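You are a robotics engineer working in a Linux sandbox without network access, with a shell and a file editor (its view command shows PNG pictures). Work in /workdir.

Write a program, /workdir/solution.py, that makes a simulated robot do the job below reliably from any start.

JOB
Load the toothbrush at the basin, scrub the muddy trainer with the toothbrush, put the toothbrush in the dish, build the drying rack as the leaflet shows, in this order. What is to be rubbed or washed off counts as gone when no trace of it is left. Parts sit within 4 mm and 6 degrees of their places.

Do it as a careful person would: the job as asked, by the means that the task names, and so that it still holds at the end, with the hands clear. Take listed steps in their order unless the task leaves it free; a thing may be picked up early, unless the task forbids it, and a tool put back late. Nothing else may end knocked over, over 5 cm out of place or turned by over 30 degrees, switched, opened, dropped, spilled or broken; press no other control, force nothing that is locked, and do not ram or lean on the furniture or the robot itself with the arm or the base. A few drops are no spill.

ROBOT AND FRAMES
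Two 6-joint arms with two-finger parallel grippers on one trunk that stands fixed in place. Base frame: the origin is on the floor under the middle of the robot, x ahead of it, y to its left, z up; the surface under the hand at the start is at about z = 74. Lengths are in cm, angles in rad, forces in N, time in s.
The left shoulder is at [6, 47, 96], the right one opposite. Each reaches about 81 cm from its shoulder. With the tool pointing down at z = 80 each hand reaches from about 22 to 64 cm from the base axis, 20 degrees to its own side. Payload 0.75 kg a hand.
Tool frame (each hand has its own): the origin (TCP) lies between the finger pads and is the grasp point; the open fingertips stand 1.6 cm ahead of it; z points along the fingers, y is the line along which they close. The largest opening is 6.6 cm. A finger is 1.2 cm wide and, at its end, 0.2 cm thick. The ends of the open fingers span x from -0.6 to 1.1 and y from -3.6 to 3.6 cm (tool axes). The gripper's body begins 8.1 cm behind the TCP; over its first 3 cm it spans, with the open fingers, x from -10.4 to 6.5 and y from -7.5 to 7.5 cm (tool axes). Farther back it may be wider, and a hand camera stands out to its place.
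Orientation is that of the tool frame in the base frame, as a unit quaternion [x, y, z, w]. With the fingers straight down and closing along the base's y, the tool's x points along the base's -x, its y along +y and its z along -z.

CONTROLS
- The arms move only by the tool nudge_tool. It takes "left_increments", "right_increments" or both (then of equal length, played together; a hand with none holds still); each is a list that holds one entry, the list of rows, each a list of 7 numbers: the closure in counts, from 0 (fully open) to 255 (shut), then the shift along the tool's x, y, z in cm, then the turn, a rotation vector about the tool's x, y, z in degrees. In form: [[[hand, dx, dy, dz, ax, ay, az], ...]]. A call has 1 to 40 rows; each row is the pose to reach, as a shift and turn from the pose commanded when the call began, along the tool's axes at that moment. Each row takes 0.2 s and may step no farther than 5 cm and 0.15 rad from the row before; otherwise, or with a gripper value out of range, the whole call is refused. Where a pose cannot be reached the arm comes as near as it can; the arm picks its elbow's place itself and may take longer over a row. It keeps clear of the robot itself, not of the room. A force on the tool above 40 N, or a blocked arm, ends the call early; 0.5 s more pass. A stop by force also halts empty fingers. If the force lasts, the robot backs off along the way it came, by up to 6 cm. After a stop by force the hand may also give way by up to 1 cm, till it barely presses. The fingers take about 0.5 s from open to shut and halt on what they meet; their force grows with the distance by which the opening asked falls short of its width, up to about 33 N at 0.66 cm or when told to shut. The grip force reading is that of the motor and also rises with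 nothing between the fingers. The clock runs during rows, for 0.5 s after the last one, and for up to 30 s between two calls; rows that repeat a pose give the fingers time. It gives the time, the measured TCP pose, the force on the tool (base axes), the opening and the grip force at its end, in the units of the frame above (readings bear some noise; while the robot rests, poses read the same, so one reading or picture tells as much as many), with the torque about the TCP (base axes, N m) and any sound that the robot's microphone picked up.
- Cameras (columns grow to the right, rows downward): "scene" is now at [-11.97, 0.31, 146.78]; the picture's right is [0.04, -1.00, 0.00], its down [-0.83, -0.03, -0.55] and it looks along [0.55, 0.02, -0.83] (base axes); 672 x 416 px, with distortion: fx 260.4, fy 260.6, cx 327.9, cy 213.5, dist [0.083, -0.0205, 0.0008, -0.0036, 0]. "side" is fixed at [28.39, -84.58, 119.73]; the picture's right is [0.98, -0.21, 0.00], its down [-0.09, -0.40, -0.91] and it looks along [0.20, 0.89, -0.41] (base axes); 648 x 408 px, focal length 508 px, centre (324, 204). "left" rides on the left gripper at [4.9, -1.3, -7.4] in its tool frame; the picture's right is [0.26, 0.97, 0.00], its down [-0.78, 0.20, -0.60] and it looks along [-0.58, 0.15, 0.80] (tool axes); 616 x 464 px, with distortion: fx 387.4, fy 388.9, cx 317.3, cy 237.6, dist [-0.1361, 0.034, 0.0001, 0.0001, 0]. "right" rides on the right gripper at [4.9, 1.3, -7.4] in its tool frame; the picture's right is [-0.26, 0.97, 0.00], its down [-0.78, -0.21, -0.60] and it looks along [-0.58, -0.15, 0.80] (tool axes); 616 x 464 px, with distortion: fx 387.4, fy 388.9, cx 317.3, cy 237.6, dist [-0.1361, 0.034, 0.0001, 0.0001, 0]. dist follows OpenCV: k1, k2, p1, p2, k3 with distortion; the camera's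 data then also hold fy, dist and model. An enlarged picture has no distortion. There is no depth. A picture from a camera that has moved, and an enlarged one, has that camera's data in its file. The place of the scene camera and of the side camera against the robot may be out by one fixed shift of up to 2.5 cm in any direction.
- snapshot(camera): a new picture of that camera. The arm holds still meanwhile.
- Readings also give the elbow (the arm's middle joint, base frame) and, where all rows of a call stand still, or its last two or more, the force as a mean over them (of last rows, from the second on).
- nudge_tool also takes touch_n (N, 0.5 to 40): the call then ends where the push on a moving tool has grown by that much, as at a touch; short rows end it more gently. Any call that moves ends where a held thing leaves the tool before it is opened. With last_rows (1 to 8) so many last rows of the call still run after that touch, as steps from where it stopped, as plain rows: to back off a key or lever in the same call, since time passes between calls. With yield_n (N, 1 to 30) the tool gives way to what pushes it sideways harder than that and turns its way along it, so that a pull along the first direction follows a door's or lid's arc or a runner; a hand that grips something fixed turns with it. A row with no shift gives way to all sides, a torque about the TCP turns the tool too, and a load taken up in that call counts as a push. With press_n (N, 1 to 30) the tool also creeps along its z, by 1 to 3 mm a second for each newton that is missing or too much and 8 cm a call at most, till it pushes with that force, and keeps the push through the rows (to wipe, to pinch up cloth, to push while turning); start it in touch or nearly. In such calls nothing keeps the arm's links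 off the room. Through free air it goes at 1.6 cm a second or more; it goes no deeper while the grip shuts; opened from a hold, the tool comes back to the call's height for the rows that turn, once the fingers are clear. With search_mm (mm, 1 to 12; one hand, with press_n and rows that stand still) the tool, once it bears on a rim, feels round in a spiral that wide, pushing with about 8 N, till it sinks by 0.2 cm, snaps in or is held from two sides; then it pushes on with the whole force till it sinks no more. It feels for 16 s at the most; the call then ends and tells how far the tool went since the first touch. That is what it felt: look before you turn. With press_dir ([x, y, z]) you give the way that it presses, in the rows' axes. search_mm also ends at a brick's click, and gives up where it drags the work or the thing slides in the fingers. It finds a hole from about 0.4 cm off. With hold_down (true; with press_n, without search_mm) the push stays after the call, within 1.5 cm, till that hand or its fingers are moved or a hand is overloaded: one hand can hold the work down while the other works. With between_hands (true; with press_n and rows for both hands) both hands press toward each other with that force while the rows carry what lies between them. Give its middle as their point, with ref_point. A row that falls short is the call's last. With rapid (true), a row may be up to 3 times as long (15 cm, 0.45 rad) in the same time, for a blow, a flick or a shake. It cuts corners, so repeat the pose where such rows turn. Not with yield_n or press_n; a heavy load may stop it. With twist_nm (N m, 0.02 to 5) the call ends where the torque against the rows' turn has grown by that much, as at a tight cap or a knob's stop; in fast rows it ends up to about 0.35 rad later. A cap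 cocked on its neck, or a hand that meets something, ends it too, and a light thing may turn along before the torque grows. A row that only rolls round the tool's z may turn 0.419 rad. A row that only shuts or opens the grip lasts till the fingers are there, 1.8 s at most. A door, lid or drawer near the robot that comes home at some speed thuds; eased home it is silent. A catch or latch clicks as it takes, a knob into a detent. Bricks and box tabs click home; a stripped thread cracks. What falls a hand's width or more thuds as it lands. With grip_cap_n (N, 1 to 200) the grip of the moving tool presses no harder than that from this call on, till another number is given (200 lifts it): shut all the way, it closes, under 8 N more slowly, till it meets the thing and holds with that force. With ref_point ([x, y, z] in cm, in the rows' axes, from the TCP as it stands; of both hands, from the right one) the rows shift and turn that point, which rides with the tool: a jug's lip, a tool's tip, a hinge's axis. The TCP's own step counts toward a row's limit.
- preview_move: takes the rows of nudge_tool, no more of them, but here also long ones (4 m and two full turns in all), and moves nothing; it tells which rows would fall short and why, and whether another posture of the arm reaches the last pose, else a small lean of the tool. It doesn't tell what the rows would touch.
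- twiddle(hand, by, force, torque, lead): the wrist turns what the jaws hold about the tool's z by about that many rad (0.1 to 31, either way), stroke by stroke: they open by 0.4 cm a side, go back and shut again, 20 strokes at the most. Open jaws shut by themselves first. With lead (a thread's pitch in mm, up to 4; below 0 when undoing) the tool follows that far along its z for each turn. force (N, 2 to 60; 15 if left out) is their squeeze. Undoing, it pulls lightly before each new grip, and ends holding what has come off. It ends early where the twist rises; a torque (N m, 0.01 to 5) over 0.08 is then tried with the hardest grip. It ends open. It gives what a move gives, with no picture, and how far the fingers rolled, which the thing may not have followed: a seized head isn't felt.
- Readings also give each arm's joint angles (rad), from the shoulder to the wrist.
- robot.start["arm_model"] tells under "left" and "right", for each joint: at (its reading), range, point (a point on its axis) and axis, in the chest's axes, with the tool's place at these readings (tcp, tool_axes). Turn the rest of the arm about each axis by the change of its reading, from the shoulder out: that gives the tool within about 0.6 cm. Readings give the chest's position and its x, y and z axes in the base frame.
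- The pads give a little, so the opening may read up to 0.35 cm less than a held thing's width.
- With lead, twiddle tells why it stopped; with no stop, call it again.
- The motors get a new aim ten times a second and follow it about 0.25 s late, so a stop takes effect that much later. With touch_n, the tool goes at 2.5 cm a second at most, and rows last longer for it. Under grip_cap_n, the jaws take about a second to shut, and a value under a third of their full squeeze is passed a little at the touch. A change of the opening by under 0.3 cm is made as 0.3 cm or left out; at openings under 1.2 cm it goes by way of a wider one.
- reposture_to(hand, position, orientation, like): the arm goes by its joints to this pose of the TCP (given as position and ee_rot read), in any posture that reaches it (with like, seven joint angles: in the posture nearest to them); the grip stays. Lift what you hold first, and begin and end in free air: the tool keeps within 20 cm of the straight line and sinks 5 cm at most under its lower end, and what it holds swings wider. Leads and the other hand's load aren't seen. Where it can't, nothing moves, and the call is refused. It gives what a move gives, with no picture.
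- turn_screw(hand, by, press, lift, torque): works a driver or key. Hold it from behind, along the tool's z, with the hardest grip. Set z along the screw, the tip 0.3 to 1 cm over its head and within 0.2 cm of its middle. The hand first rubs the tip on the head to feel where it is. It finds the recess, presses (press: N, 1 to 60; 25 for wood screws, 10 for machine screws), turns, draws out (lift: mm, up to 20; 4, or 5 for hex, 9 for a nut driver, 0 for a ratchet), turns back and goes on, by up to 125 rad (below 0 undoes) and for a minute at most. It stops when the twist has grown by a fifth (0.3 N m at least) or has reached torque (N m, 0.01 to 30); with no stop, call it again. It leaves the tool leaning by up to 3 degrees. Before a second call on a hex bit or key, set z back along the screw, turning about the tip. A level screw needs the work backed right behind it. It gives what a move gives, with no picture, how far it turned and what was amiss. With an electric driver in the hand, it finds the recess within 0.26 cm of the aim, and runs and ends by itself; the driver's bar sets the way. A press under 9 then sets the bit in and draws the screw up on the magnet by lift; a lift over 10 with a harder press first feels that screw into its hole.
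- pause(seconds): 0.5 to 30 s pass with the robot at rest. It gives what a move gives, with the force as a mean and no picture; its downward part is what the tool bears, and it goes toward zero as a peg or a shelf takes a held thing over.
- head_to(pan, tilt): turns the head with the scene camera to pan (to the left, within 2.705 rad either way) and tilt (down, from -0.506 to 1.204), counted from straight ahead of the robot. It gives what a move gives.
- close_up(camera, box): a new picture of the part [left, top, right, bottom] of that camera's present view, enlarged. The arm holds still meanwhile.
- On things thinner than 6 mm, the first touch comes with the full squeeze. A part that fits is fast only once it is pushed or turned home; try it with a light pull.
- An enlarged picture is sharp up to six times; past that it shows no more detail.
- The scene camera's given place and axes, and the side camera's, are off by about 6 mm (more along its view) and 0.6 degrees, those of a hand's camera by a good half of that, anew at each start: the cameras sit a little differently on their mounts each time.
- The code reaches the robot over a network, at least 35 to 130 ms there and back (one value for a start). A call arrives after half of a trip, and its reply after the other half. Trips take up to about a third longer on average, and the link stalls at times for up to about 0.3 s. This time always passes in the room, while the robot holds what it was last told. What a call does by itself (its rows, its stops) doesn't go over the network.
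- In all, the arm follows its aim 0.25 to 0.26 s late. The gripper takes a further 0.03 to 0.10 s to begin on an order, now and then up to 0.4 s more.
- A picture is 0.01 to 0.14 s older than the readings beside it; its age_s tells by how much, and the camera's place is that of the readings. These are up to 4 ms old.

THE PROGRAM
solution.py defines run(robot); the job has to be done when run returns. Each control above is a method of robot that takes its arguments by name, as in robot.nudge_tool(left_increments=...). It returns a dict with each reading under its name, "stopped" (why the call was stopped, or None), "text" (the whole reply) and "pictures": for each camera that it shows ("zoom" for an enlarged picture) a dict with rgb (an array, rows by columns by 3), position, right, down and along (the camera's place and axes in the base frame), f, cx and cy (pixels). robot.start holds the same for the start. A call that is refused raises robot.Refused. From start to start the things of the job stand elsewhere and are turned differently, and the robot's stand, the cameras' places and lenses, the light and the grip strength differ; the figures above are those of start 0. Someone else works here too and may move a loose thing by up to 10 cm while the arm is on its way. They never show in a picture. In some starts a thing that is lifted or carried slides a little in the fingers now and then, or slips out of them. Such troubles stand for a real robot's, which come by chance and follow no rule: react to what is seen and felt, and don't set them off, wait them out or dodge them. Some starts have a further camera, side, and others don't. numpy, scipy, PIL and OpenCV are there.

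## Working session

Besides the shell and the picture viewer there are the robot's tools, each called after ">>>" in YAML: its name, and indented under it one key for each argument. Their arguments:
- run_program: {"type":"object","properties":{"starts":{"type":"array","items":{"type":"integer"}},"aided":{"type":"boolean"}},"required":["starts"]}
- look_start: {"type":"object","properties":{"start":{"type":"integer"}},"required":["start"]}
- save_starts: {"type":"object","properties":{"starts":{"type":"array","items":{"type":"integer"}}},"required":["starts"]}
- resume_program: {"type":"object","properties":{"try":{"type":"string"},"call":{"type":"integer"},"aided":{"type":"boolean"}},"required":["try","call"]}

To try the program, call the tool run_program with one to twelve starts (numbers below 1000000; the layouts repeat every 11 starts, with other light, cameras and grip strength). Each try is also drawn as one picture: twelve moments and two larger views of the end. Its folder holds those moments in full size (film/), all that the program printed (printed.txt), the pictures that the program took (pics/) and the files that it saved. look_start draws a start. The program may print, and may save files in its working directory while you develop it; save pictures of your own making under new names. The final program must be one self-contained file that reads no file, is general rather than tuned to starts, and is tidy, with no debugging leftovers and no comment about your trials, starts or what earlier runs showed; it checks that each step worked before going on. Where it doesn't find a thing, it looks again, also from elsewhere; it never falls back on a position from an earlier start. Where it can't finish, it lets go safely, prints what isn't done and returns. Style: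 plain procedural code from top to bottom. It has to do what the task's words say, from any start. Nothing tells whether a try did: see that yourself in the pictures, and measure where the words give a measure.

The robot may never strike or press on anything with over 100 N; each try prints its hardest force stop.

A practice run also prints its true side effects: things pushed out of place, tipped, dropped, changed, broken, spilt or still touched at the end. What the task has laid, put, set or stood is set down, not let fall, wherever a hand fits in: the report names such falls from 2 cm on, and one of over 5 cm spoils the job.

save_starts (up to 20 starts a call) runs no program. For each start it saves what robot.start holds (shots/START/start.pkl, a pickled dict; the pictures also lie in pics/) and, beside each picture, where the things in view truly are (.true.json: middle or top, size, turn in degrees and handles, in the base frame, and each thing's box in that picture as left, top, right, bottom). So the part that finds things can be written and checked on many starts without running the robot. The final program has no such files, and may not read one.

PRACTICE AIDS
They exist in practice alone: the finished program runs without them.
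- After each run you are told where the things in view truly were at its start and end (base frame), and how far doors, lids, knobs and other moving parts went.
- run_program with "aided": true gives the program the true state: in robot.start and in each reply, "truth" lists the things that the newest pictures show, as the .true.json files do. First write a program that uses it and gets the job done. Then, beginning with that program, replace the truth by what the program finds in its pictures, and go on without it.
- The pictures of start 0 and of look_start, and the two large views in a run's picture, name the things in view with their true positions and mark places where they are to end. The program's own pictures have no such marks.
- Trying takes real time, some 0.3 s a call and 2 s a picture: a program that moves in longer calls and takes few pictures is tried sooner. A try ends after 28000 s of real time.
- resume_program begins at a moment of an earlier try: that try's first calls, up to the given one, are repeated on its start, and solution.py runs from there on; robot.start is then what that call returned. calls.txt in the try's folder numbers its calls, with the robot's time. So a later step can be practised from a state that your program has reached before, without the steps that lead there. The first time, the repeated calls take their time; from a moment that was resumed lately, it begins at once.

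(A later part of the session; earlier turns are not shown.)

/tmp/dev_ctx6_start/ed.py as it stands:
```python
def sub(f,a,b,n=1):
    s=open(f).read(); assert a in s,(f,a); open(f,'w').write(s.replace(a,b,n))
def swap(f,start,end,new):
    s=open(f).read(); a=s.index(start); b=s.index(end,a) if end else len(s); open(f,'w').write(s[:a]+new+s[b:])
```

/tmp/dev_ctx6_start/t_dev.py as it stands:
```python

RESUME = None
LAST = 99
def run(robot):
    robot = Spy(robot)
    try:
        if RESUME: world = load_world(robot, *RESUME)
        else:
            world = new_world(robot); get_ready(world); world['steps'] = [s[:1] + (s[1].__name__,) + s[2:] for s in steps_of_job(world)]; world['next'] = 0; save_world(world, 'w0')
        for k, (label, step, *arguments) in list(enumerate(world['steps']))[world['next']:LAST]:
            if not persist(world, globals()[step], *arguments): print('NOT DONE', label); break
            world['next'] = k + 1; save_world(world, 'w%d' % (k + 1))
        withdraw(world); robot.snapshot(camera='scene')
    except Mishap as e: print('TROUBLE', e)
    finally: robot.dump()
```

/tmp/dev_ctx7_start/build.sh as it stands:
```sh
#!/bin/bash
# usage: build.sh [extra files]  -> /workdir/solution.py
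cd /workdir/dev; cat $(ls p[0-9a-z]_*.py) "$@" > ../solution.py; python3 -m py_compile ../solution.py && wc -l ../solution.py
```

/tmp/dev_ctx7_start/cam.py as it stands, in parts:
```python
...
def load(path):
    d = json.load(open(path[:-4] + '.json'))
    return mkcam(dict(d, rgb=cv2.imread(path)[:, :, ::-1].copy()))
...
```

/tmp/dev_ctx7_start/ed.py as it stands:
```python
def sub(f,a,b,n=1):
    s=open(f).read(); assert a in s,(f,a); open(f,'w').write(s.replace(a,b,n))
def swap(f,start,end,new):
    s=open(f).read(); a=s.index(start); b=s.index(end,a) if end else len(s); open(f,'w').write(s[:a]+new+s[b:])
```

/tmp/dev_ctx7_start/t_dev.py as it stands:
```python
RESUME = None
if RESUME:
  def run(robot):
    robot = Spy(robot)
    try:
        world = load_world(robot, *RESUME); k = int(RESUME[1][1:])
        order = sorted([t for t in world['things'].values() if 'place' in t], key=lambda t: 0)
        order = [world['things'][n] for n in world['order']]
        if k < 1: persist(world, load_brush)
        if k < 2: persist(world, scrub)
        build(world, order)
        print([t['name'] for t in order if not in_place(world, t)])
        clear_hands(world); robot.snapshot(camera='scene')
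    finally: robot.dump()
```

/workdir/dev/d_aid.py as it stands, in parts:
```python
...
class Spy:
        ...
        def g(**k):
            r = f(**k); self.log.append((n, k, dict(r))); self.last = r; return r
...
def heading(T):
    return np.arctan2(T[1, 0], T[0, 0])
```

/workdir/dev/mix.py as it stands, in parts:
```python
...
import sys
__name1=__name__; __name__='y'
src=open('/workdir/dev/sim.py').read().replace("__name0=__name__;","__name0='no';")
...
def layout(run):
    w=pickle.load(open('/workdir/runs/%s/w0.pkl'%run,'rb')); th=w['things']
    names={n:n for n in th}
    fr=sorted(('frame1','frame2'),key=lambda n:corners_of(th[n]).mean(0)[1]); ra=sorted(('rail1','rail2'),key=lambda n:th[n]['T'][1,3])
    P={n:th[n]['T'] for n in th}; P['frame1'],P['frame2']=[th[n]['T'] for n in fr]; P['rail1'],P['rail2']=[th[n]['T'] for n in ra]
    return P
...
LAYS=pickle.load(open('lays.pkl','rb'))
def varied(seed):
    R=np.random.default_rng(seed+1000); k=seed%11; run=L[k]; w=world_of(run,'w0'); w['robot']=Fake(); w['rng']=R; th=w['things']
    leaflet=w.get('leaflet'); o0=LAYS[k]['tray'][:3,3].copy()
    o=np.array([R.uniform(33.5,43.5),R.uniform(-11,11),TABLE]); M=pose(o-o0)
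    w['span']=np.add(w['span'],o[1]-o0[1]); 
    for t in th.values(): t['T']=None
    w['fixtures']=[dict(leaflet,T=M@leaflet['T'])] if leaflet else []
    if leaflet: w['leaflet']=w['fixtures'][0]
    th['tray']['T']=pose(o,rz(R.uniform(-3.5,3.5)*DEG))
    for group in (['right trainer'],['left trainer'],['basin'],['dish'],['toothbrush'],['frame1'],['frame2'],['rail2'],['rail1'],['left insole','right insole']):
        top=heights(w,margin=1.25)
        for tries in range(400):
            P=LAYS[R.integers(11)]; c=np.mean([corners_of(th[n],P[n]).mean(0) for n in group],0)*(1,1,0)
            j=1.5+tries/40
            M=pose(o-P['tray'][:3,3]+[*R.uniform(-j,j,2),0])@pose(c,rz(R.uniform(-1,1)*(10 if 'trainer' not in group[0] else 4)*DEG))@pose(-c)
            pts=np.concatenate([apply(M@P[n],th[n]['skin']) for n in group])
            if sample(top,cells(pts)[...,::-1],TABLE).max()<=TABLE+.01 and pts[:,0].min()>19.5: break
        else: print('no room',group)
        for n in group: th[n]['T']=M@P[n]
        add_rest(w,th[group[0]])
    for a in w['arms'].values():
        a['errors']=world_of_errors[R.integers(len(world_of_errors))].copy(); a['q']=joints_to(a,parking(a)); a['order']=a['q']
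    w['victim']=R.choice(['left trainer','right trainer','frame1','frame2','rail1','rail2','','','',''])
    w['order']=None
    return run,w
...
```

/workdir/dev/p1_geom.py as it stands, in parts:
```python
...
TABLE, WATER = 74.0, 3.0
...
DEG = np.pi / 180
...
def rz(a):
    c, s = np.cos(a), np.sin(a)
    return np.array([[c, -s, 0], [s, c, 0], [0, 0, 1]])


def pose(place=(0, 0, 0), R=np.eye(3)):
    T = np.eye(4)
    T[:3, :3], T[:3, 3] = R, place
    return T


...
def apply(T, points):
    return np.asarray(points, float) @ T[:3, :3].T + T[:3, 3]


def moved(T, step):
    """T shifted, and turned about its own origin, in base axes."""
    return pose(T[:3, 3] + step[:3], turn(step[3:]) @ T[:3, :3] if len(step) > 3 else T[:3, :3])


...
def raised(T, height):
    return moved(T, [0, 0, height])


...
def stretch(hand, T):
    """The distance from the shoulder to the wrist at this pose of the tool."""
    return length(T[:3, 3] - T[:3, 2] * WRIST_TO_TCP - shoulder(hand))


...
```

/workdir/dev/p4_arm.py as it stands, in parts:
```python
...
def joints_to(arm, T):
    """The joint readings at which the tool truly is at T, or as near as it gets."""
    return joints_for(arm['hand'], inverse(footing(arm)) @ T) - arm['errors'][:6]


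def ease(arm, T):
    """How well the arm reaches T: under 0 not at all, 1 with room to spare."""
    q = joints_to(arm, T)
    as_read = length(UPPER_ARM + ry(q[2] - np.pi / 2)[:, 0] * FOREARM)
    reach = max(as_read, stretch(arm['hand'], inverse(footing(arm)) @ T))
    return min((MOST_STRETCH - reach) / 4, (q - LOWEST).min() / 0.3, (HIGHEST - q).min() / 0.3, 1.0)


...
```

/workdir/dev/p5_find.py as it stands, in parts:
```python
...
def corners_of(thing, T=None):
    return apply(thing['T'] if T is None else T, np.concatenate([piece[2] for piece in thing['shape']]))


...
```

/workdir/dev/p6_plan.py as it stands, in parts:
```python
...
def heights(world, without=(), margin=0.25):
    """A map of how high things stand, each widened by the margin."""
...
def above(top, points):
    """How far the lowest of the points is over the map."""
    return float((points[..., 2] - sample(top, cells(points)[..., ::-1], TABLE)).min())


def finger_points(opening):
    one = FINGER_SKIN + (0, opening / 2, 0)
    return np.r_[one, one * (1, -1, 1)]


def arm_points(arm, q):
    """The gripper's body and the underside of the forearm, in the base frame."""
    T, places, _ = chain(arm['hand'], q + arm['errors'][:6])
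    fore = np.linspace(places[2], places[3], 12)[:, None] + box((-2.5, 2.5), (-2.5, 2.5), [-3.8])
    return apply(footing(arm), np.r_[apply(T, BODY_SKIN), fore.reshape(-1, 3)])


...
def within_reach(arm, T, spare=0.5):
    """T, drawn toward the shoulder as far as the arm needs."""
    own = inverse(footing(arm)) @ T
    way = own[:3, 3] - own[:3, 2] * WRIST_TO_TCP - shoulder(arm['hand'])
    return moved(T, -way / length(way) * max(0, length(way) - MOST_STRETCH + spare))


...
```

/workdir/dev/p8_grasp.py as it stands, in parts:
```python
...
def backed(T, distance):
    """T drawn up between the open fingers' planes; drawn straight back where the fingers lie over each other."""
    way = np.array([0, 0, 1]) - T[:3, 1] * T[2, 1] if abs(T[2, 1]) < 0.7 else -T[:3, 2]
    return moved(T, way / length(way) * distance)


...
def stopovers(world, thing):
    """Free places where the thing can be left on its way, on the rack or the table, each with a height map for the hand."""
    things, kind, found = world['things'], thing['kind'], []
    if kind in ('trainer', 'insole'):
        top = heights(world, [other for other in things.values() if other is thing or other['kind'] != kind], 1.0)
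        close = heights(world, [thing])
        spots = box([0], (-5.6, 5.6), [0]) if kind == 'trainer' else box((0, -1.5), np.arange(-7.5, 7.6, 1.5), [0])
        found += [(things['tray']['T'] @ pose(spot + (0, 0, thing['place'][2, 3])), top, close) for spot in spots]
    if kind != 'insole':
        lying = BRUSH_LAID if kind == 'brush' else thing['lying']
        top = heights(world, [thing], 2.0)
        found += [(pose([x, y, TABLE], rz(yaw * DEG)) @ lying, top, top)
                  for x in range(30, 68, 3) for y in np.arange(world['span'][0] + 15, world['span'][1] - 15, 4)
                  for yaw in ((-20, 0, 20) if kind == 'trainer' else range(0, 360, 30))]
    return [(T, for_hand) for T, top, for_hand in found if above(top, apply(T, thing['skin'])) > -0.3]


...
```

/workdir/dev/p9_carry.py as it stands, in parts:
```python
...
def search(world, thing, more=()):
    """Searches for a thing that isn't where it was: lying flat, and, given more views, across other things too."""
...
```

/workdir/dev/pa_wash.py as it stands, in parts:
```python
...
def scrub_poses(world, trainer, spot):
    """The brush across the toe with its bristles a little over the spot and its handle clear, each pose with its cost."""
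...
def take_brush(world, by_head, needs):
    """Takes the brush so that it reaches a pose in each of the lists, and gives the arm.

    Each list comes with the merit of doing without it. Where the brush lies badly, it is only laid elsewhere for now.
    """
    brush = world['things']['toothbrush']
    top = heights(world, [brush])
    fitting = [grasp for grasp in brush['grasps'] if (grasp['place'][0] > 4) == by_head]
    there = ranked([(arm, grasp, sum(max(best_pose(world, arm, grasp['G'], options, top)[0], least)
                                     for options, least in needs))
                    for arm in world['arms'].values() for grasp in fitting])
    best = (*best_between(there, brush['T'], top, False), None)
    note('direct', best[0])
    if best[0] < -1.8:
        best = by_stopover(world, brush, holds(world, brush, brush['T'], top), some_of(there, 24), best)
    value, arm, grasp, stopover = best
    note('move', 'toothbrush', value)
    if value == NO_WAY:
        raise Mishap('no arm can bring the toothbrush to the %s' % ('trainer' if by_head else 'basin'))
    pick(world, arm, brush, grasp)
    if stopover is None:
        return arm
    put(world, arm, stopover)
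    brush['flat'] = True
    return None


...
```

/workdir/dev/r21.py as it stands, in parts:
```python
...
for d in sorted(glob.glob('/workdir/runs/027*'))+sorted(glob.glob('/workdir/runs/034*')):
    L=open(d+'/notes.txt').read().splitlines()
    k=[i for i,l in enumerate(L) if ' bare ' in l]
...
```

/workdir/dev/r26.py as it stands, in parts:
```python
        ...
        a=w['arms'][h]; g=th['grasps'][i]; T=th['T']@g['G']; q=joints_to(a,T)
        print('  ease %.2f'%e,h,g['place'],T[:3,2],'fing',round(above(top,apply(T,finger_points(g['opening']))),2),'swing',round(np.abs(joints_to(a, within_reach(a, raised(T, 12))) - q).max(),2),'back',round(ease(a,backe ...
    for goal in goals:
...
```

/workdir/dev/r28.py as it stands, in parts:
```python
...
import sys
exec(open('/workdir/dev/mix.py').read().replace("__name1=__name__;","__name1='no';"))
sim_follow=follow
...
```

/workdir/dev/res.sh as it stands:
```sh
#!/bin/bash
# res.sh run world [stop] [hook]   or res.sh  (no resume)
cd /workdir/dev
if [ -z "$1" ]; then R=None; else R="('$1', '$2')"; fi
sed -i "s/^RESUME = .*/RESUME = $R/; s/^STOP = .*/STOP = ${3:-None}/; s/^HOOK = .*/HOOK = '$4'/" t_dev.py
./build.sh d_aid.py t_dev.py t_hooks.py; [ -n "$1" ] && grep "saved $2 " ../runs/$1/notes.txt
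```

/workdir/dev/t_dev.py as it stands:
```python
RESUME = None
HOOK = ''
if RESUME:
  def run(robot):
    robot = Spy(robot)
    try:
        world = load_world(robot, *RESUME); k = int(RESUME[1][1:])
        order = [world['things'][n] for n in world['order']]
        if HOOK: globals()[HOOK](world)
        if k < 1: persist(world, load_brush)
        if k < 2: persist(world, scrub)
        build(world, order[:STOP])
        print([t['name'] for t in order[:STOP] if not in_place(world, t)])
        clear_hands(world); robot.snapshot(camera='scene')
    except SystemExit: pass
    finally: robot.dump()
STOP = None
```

```bash
cd /workdir/dev; cat > r29.py <<'EOF'
import sys
exec(open('/workdir/dev/mix.py').read().replace("__name1=__name__;","__name1='no';"))
for seed in map(int,sys.argv[1:]):
    run,w=varied(seed); th=w['things']; b=th['toothbrush']; tr=th['right trainer']; top=heights(w,[b])
    S=scrub_poses(w,tr,np.array([8,.3])); print(seed,len(S),[round(heading(T)/DEG) for T,c in S])
    E=sorted([(ease(a,T@g['G']),a['hand'],i,k) for a in w['arms'].values() for i,g in enumerate(b['grasps']) if g['place'][0]>4 for k,(T,c) in enumerate(S)])[::-1]
    for e,h,i,k in E[:10]:
        a=w['arms'][h]; g=b['grasps'][i]; T=S[k][0]@g['G']; q=joints_to(a,T)
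        print('  ease %.2f'%e,h,k,T[:3,2],q,'str %.1f'%stretch(h,T),'fing',round(above(top,apply(T,finger_points(1.6))),2),'swing',round(np.abs(joints_to(a, within_reach(a, raised(T, 12))) - q).max(),2),'back',round(ease(a,backed(T,3)),2),'room',[round(above(top, arm_points(a, joints_to(a, backed(T, d)))),1) for d in (0,3,6)])
EOF
python3 r29.py 56 78 101 84
```

```text
56 7 [75, 90, 104, 118, 133, -120, -135]
  ease 1.00 left 3 [ 0.22 -0.73 -0.65] [ 0.34  0.65  1.7   1.41  0.67 -1.61] str 43.8 fing 0.65 swing 0.42 back 1.0 room [-0.0, 3.8, 6.7]
  ease 1.00 left 2 [ 0.03 -0.81 -0.58] [ 0.28  0.77  1.52  1.3   0.96 -1.67] str 47.3 fing 0.69 swing 0.3 back 1.0 room [0.2, 4.4, 7.2]
  ease 1.00 left 3 [ 0.18 -0.69 -0.71] [ 0.36  0.66  1.63  1.21  0.69 -1.41] str 45.1 fing 0.67 swing 0.37 back 1.0 room [0.8, 4.7, 7.6]
  ease 1.00 left 2 [-0.01 -0.76 -0.65] [ 0.3   0.76  1.47  1.16  0.96 -1.54] str 48.3 fing 0.71 swing 0.28 back 1.0 room [1.1, 5.2, 8.1]
  ease 1.00 left 3 [ 0.13 -0.64 -0.76] [ 0.37  0.67  1.56  1.02  0.73 -1.22] str 46.5 fing 0.69 swing 0.31 back 1.0 room [2.6, 5.5, 8.4]
  ease 1.00 left 2 [-0.04 -0.71 -0.71] [ 0.32  0.77  1.41  1.03  0.98 -1.41] str 49.3 fing 0.73 swing 0.25 back 1.0 room [1.9, 6.1, 8.9]
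  ease 1.00 left 4 [ 0.22 -0.48 -0.85] [ 0.45  0.62  1.57  0.68  0.6  -0.68] str 46.4 fing 0.74 swing 0.27 back 1.0 room [4.4, 6.8, 9.9]
  ease 1.00 left 3 [ 0.08 -0.58 -0.81] [ 0.39  0.69  1.48  0.85  0.79 -1.05] str 48.0 fing 0.76 swing 0.25 back 1.0 room [3.4, 6.3, 9.2]
  ease 1.00 left 2 [-0.07 -0.65 -0.76] [ 0.34  0.78  1.34  0.9   1.02 -1.29] str 50.5 fing 0.75 swing 0.22 back 1.0 room [4.0, 6.9, 9.7]
  ease 1.00 left 4 [ 0.15 -0.43 -0.89] [ 0.46  0.66  1.47  0.55  0.72 -0.55] str 48.1 fing 0.76 swing 0.28 back 1.0 room [5.0, 7.9, 11.2]
78 7 [75, 90, 104, 118, 133, -120, -135]
  ease 1.00 left 3 [ 0.22 -0.73 -0.65] [ 0.36  0.6   1.82  1.35  0.69 -1.77] str 41.4 fing 0.56 swing 0.46 back 1.0 room [1.5, 4.2, 7.0]
  ease 1.00 left 2 [ 0.03 -0.81 -0.58] [ 0.29  0.71  1.65  1.2   0.96 -1.81] str 44.9 fing 0.56 swing 0.32 back 1.0 room [1.4, 4.5, 8.5]
  ease 1.00 left 1 [-0.18 -0.84 -0.52] [ 0.26  0.84  1.43  1.08  1.23 -1.84] str 49.2 fing 0.54 swing 0.24 back 1.0 room [1.7, 5.3, 8.2]
  ease 1.00 left 3 [ 0.18 -0.69 -0.71] [ 0.37  0.6   1.76  1.14  0.69 -1.56] str 42.6 fing 0.56 swing 0.4 back 1.0 room [2.5, 5.9, 9.0]
  ease 1.00 left 2 [-0.01 -0.76 -0.65] [ 0.31  0.7   1.6   1.06  0.96 -1.68] str 45.9 fing 0.56 swing 0.3 back 1.0 room [2.4, 5.5, 9.4]
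  ease 1.00 left 1 [-0.2  -0.78 -0.59] [ 0.28  0.83  1.39  0.98  1.22 -1.76] str 49.8 fing 0.54 swing 0.24 back 1.0 room [2.7, 6.7, 9.8]
  ease 1.00 left 3 [ 0.13 -0.64 -0.76] [ 0.39  0.61  1.69  0.94  0.72 -1.36] str 44.0 fing 0.56 swing 0.34 back 1.0 room [3.7, 6.9, 10.2]
  ease 1.00 left 2 [-0.04 -0.71 -0.71] [ 0.33  0.7   1.55  0.93  0.97 -1.55] str 46.9 fing 0.56 swing 0.27 back 1.0 room [3.5, 7.5, 10.3]
  ease 1.00 left 1 [-0.22 -0.73 -0.65] [ 0.3   0.83  1.35  0.88  1.22 -1.67] str 50.5 fing 0.54 swing 0.22 back 1.0 room [4.3, 7.7, 10.8]
  ease 1.00 left 4 [ 0.22 -0.48 -0.85] [ 0.48  0.56  1.7   0.61  0.57 -0.82] str 43.8 fing 0.54 swing 0.27 back 1.0 room [4.4, 7.3, 10.4]
101 6 [78, 92, 106, 121, 135, -133]
  ease 1.00 left 3 [ 0.25 -0.72 -0.65] [ 0.41  0.54  1.93  1.64  0.56 -1.82] str 39.8 fing 0.56 swing 0.56 back 1.0 room [0.3, 3.4, 6.3]
  ease 1.00 left 2 [ 0.06 -0.81 -0.58] [ 0.33  0.64  1.79  1.44  0.82 -1.84] str 43.0 fing 0.56 swing 0.37 back 1.0 room [0.4, 3.2, 6.1]
  ease 1.00 left 1 [-0.15 -0.84 -0.52] [ 0.28  0.76  1.59  1.28  1.08 -1.86] str 47.2 fing 0.65 swing 0.28 back 1.0 room [0.4, 2.3, 7.4]
  ease 1.00 left 3 [ 0.2  -0.68 -0.71] [ 0.42  0.54  1.87  1.4   0.54 -1.58] str 41.1 fing 0.56 swing 0.5 back 1.0 room [1.3, 4.4, 7.9]
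  ease 1.00 left 2 [ 0.02 -0.76 -0.65] [ 0.35  0.63  1.74  1.29  0.81 -1.68] str 44.0 fing 0.56 swing 0.35 back 1.0 room [1.3, 4.2, 8.2]
  ease 1.00 left 1 [-0.17 -0.79 -0.59] [ 0.3   0.75  1.55  1.18  1.06 -1.76] str 47.8 fing 0.67 swing 0.27 back 1.0 room [1.5, 4.5, 8.5]
  ease 1.00 left 3 [ 0.15 -0.63 -0.76] [ 0.44  0.54  1.8   1.16  0.56 -1.34] str 42.5 fing 0.56 swing 0.42 back 1.0 room [2.5, 6.0, 9.0]
  ease 1.00 left 2 [-0.01 -0.71 -0.71] [ 0.37  0.63  1.68  1.13  0.81 -1.53] str 45.2 fing 0.56 swing 0.32 back 1.0 room [2.3, 5.1, 9.2]
  ease 1.00 left 1 [-0.19 -0.74 -0.65] [ 0.33  0.74  1.51  1.07  1.06 -1.66] str 48.6 fing 0.69 swing 0.25 back 1.0 room [2.6, 5.5, 9.4]
  ease 1.00 left 3 [ 0.1  -0.58 -0.81] [ 0.45  0.56  1.73  0.95  0.61 -1.13] str 44.0 fing 0.56 swing 0.33 back 1.0 room [4.2, 7.1, 10.0]
84 5 [76, 90, 105, 119, 134]
  ease 1.00 left 3 [ 0.23 -0.73 -0.65] [ 0.47  0.61  1.8   1.47  0.54 -1.67] str 42.3 fing -0.09 swing 0.53 back 1.0 room [-1.0, 1.9, 4.8]
  ease 1.00 left 2 [ 0.03 -0.81 -0.58] [ 0.4   0.7   1.66  1.31  0.82 -1.72] str 45.5 fing -0.39 swing 0.35 back 1.0 room [-1.3, 1.6, 4.4]
  ease 1.00 left 1 [-0.17 -0.84 -0.52] [ 0.35  0.83  1.45  1.18  1.09 -1.75] str 49.6 fing -0.2 swing 0.26 back 1.0 room [-2.1, 0.7, 4.1]
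  ease 1.00 left 3 [ 0.18 -0.68 -0.71] [ 0.49  0.61  1.74  1.22  0.54 -1.42] str 43.7 fing 0.44 swing 0.45 back 1.0 room [-0.2, 2.7, 5.6]
  ease 1.00 left 2 [ 0.   -0.76 -0.65] [ 0.41  0.7   1.6   1.15  0.81 -1.56] str 46.5 fing 0.31 swing 0.33 back 1.0 room [-0.6, 2.4, 5.3]
  ease 1.00 left 1 [-0.19 -0.79 -0.59] [ 0.37  0.82  1.4   1.07  1.08 -1.65] str 50.3 fing 0.37 swing 0.25 back 1.0 room [-1.3, 1.6, 5.0]
  ease 1.00 left 3 [ 0.14 -0.63 -0.76] [ 0.5   0.62  1.67  0.98  0.58 -1.19] str 45.1 fing 0.69 swing 0.37 back 1.0 room [0.5, 3.4, 6.7]
  ease 1.00 left 2 [-0.03 -0.71 -0.71] [ 0.43  0.7   1.54  1.    0.83 -1.41] str 47.7 fing 0.67 swing 0.29 back 1.0 room [0.2, 3.2, 6.1]
  ease 1.00 left 1 [-0.21 -0.73 -0.65] [ 0.39  0.82  1.36  0.96  1.09 -1.54] str 51.1 fing 0.69 swing 0.24 back 1.0 room [-0.4, 2.4, 5.8]
  ease 1.00 left 3 [ 0.09 -0.58 -0.81] [ 0.51  0.63  1.59  0.79  0.65 -1.  ] str 46.6 fing 0.71 swing 0.29 back 1.0 room [1.3, 4.6, 7.5]
```

```bash
cd /workdir/dev; cat > r30.py <<'EOF'
import sys
exec(open('/workdir/dev/mix.py').read().replace("__name1=__name__;","__name1='no';"))
print([tuple(np.round(pickle.load(open('/workdir/runs/%s/w0.pkl'%r,'rb'))['span']-P['tray'][1,3])) for r,P in zip(L,LAYS)])
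for seed in map(int,sys.argv[1:]):
    run,w=varied(seed); th=w['things']; b=th['toothbrush']; tr=th['right trainer']; top=heights(w,[b])
    S=stopovers(w,b); print(seed,w['span'],len(S),sorted(set((int(T[0,3]),int(T[1,3])) for T,_ in S)))
EOF
python3 r30.py 56 78 101
```

```text
[(np.float64(-70.0), np.float64(69.0)), (np.float64(-69.0), np.float64(69.0)), (np.float64(-68.0), np.float64(68.0)), (np.float64(-68.0), np.float64(69.0)), (np.float64(-68.0), np.float64(69.0)), (np.float64(-69.0), np.float64(69.0)), (np.float64(-69.0), np.float64(69.0)), (np.float64(-69.0), np.float64(70.0)), (np.float64(-69.0), np.float64(69.0)), (np.float64(-64.0), np.float64(74.0)), (np.float64(-68.0), np.float64(69.0))]
56 [-77.57  60.43] 146 [(30, -62), (30, -58), (30, -54), (30, -50), (30, -46), (30, -42), (30, -38), (33, -62), (33, -58), (33, -54), (33, -46), (36, -62), (39, -62), (42, -30), (60, -62), (60, 17), (60, 21), (60, 25), (63, -62), (63, -58), (63, -42), (63, 13), (63, 17), (63, 21), (63, 25), (63, 33), (66, -62), (66, -58), (66, -54), (66, -50), (66, -46), (66, -42), (66, 17), (66, 21), (66, 25), (66, 29), (66, 33), (66, 37), (66, 41)]
78 [-76.81  61.19] 249 [(30, -61), (30, -57), (30, -53), (30, -49), (30, -45), (30, -41), (30, -29), (30, 26), (33, -61), (33, -57), (33, -53), (33, -49), (33, -45), (33, -29), (33, 26), (36, -61), (36, -57), (36, -53), (36, -49), (36, -45), (36, -29), (39, -61), (39, -57), (39, -29), (42, -61), (42, -29), (57, 18), (57, 22), (57, 26), (57, 30), (57, 34), (57, 38), (57, 42), (60, -61), (60, 14), (60, 18), (60, 22), (60, 26), (60, 30), (63, -61), (63, 18), (63, 22), (63, 26), (63, 30), (63, 38), (63, 42), (66, -61), (66, 14), (66, 18), (66, 22), (66, 26), (66, 30), (66, 34), (66, 38), (66, 42)]
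101 [-76.97  59.03] 251 [(30, -61), (30, -57), (30, -53), (30, -49), (30, -45), (30, -41), (30, -37), (33, -61), (33, -57), (33, -53), (33, -49), (33, -45), (33, -41), (33, -37), (36, -61), (36, -57), (36, -53), (36, -49), (36, -45), (36, -41), (36, -37), (39, -61), (39, -57), (39, -53), (39, -49), (39, -45), (39, -41), (39, -37), (42, -61), (42, -57), (42, -37), (45, -61), (45, -37), (57, 18), (60, 10), (60, 18), (60, 22), (60, 26), (60, 34), (60, 38), (60, 42), (63, 10), (63, 14), (63, 30), (63, 42), (66, 10), (66, 42)]
```

```bash
cd /workdir/dev; python3 - <<'EOF'
from ed import *
sub('p8_grasp.py','''        found += [(pose([x, y, TABLE], rz(yaw * DEG)) @ lying, top, top)
                  for x in range(30, 68, 3) for y in np.arange(world['span'][0] + 15, world['span'][1] - 15, 4)
                  for yaw in ((-20, 0, 20) if kind == 'trainer' else range(0, 360, 30))]
''','''        for yaw in (-20, 0, 20) if kind == 'trainer' else range(0, 360, 30):
            T = pose([0, 0, TABLE], rz(yaw * DEG)) @ lying
            inset = np.abs(corners_of(thing, T)[:, 1]).max() + 7
            found += [(moved(T, [x, y, 0]), top, top) for x in range(30, 68, 3)
                      for y in np.arange(world['span'][1] - inset, world['span'][0] + inset, -4)]
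''')
EOF
(timeout 550 python3 mix.py 78 56 32 > /tmp/a.txt 2>&1 &) ; timeout 550 python3 mix.py 77 91 101 > /tmp/b.txt 2>&1; sleep 10; cut -c1-600 /tmp/a.txt /tmp/b.txt
```

```text
78 start51 frame1 FAIL 19s d-0.8 tt-0.8 d-3.6 tt-1.2 d-0.3 tt-0.3 rt-0.8 rt-0.1 lt-0.3 ff1-0.5 ff2-inf MISHAP no arm can bring the frame2 to its place
56 start51  OK 27s d-1.1 tt-1.1 d-inf tt-1.5 d-0.3 tt-0.3 rt-0.7 rt-0.0 lt-0.3 ff1-0.3 ff2-2.1 ff2-0.0 rr2-0.4 rr1-0.0 li-0.0 ri-0.0
77 start50 rail2 OK 36s d-1.6 tt-1.6 MISHAP the toothbrush doesn't get there as it is held d-1.7 tt-1.7 d-2.2 tt-2.1 d-0.9 tt-0.9 rt-0.7 rt-0.0 lt-0.4 ff1-0.3 ff2-1.9 ff2-0.0 rr2-0.5 rr1-0.0 li-0.0 ri-0.0
91 start53 left trainer OK 31s d-0.2 tt-0.2 d-0.6 tt-0.6 rt-0.5 lt-0.0 MISHAP moved by [ 3. -6.] lt-0.0 ff1-0.0 ff2-1.1 ff2-0.0 rr2-1.2 rr1-0.0 li-0.0 ri-0.0
101 start52 frame2 OK 29s d-0.4 tt-0.4 d-1.8 tt-1.8 LIMIT ['persist', 'scrub', 'stroke'] rt-0.7 rt-0.0 lt-0.3 ff1-0.2 ff2-1.6 ff2-0.0 rr2-1.2 rr1-0.0 li-0.0 ri-0.0
```

```bash
cd /workdir/dev; sed -i 's/    if best\[0\] < -1.8:/    if best[0] < -1.5:/' pa_wash.py; grep -H "slipped" ../runs/*/notes.txt | sed 's#../runs/##; s#/notes.txt##' | cut -c1-120; sed -n '/^def brush_shape/,/^def dish/p' p2_shapes.py | head -30
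```

```text
026_start11: 710 MISHAP the rail2 has slipped out of the fingers
027_start12: 869 MISHAP the left insole has slipped out of the fingers
027_start16: 809 MISHAP the frame2 has slipped out of the fingers
027_start21: 779 MISHAP the rail2 has slipped out of the fingers
030_start19: 400 MISHAP the frame2 has slipped out of the fingers
031_start19: 178 MISHAP the rail1 has slipped out of the fingers
031_start19: 364 MISHAP the left insole has slipped out of the fingers
034_start31: 617 MISHAP the frame2 has slipped out of the fingers
034_start34: 383 MISHAP the right trainer has slipped out of the fingers
034_start37: 834 MISHAP the rail2 has slipped out of the fingers
038_start58: 374 MISHAP the right trainer has slipped out of the fingers 
038_start58: 534 MISHAP the frame2 has slipped out of the fingers 
038_start59: 454 MISHAP the right trainer has slipped out of the fingers 
038_start59: 694 MISHAP the frame1 has slipped out of the fingers 
038_start59: 722 MISHAP the frame1 has slipped out of the fingers 
038_start60: 674 MISHAP the frame2 has slipped out of the fingers 
039_start62: 452 MISHAP the frame1 has slipped out of the fingers 
039_start71: 339 MISHAP the right trainer has slipped out of the fingers 
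039_start71: 451 MISHAP the left trainer has slipped out of the fingers 
def brush_shape():
    handle = loft([np.c_[np.full(12, x), ring(1, 12) * (w, h) + (0, z)] for x, w, z, h in HANDLE], GREEN, 0.2)
    return handle + [(0.1, PLAIN, box((6.3, 8.8), (-.5, .5), (-.75, .2)))]


def brush_rest_shape():
    return [(-2, TEAL, box((-6.5, 6.5), (-1.5, 1.5), (0, .3)))] + [
        (-1, TEAL, box((x - .35, x + .35), (-1.3, 1.3), (.3, 2.1))) for x in (-5.9, 5.9)]


def insole_rest_shape():
    return [(-2, WOOD, box((-8.5, 8.5), (-.6, .6), (0, 1.2)))] + [
        (-1, WOOD, box((x - .6, x + .6), (-10, 10), (0, 1.6))) for x in (-8.35, 1.5, 8.35)]


def basin_shape():
    rings = [np.c_[ring(r, 48), np.full(48, z)] for r, z in ((4.75, 0), (5.95, 1.3), (6.88, 3.3), (7.47, 6.01))]
    return [(0, RED, np.concatenate(rings))]


def dish_shape():
```

```bash
cd /workdir/dev; cat > r31.py <<'EOF'
import glob,re,numpy as np,collections
C=collections.Counter()
for f in sorted(glob.glob('../runs/03[4-9]_*/notes.txt')):
    held=None; n=0; out=[]
    for l in open(f):
        if ' width ' in l: held=True; n=0
        if ' down ' in l or 'MISHAP' in l: held=None
        if 'slipped' in l: out.append('OUT:'+l.split('the ')[1].split(' has')[0])
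        m=re.search(r'look (.*?) hand \[(.*?)\] thing \[(.*?)\]',l)
        if m and held and m[1] not in ('basin','right trainer','left trainer'):
            n+=1; v=np.array(m[3].split(),float); k=re.sub(r'\d|left |right ','',m[1]); C[k]+=n==1
            if n>1 and (np.linalg.norm(v[:3])>0.45 or np.linalg.norm(v[3:])>5): out.append('%s(%.1f,%.0f°)'%(m[1],np.linalg.norm(v[:3]),np.linalg.norm(v[3:])))
    if out: print(f.split('/')[2],' '.join(out))
print(C)
EOF
python3 r31.py
```

```text
034_start26 toothbrush(0.9,9°) toothbrush(0.9,9°) toothbrush(0.8,8°) toothbrush(0.8,8°) toothbrush(0.7,7°)
034_start27 toothbrush(0.6,6°) toothbrush(0.7,6°) toothbrush(1.0,9°) toothbrush(0.6,6°) frame1(0.7,2°)
034_start28 frame2(2.2,8°) frame1(1.0,2°)
034_start29 toothbrush(0.8,8°) toothbrush(0.8,8°) toothbrush(0.6,6°) toothbrush(0.6,7°) toothbrush(0.8,8°)
034_start30 toothbrush(0.6,4°)
034_start31 toothbrush(0.5,5°) toothbrush(0.8,7°) toothbrush(0.9,8°) toothbrush(0.7,4°) OUT:frame2
034_start32 toothbrush(0.5,6°) toothbrush(0.6,6°) toothbrush(0.8,7°)
034_start33 toothbrush(0.7,7°) toothbrush(0.7,7°) toothbrush(0.5,6°) toothbrush(0.9,8°) toothbrush(0.4,5°) toothbrush(0.5,5°)
034_start34 OUT:right trainer frame2(0.6,3°)
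034_start37 toothbrush(0.8,9°) toothbrush(0.9,9°) toothbrush(0.7,7°) toothbrush(1.1,11°) toothbrush(0.8,8°) toothbrush(0.9,9°) OUT:rail2
035_start29 toothbrush(0.8,3°) toothbrush(0.6,21°)
036_start47 left insole(0.6,11°)
036_start49 frame2(0.5,1°)
038_start55 toothbrush(0.5,6°)
038_start57 toothbrush(0.6,3°) frame1(0.6,1°) left insole(0.4,8°)
038_start58 OUT:right trainer OUT:frame2
038_start59 toothbrush(0.7,4°) toothbrush(0.4,5°) toothbrush(0.6,4°) OUT:right trainer OUT:frame1 OUT:frame1
038_start60 toothbrush(0.6,6°) OUT:frame2
039_start62 toothbrush(0.7,5°) OUT:frame1
039_start63 frame2(0.5,1°)
039_start64 toothbrush(0.7,6°)
039_start70 toothbrush(0.4,5°) toothbrush(0.4,6°) toothbrush(0.3,6°) toothbrush(0.5,6°) toothbrush(0.6,7°) toothbrush(0.4,6°)
039_start71 toothbrush(0.6,4°) OUT:right trainer OUT:left trainer
Counter({'frame': 167, 'toothbrush': 148, 'insole': 129, 'rail': 95})
```

```bash
cd /workdir/dev; ./res.sh; pgrep -fa "python3 (mix|r2)" ; df -h /workdir | tail -1; du -sh ../runs
```

```text
2148 ../solution.py
/dev/vda        252G   17G   65G  21% /
16G	../runs
```

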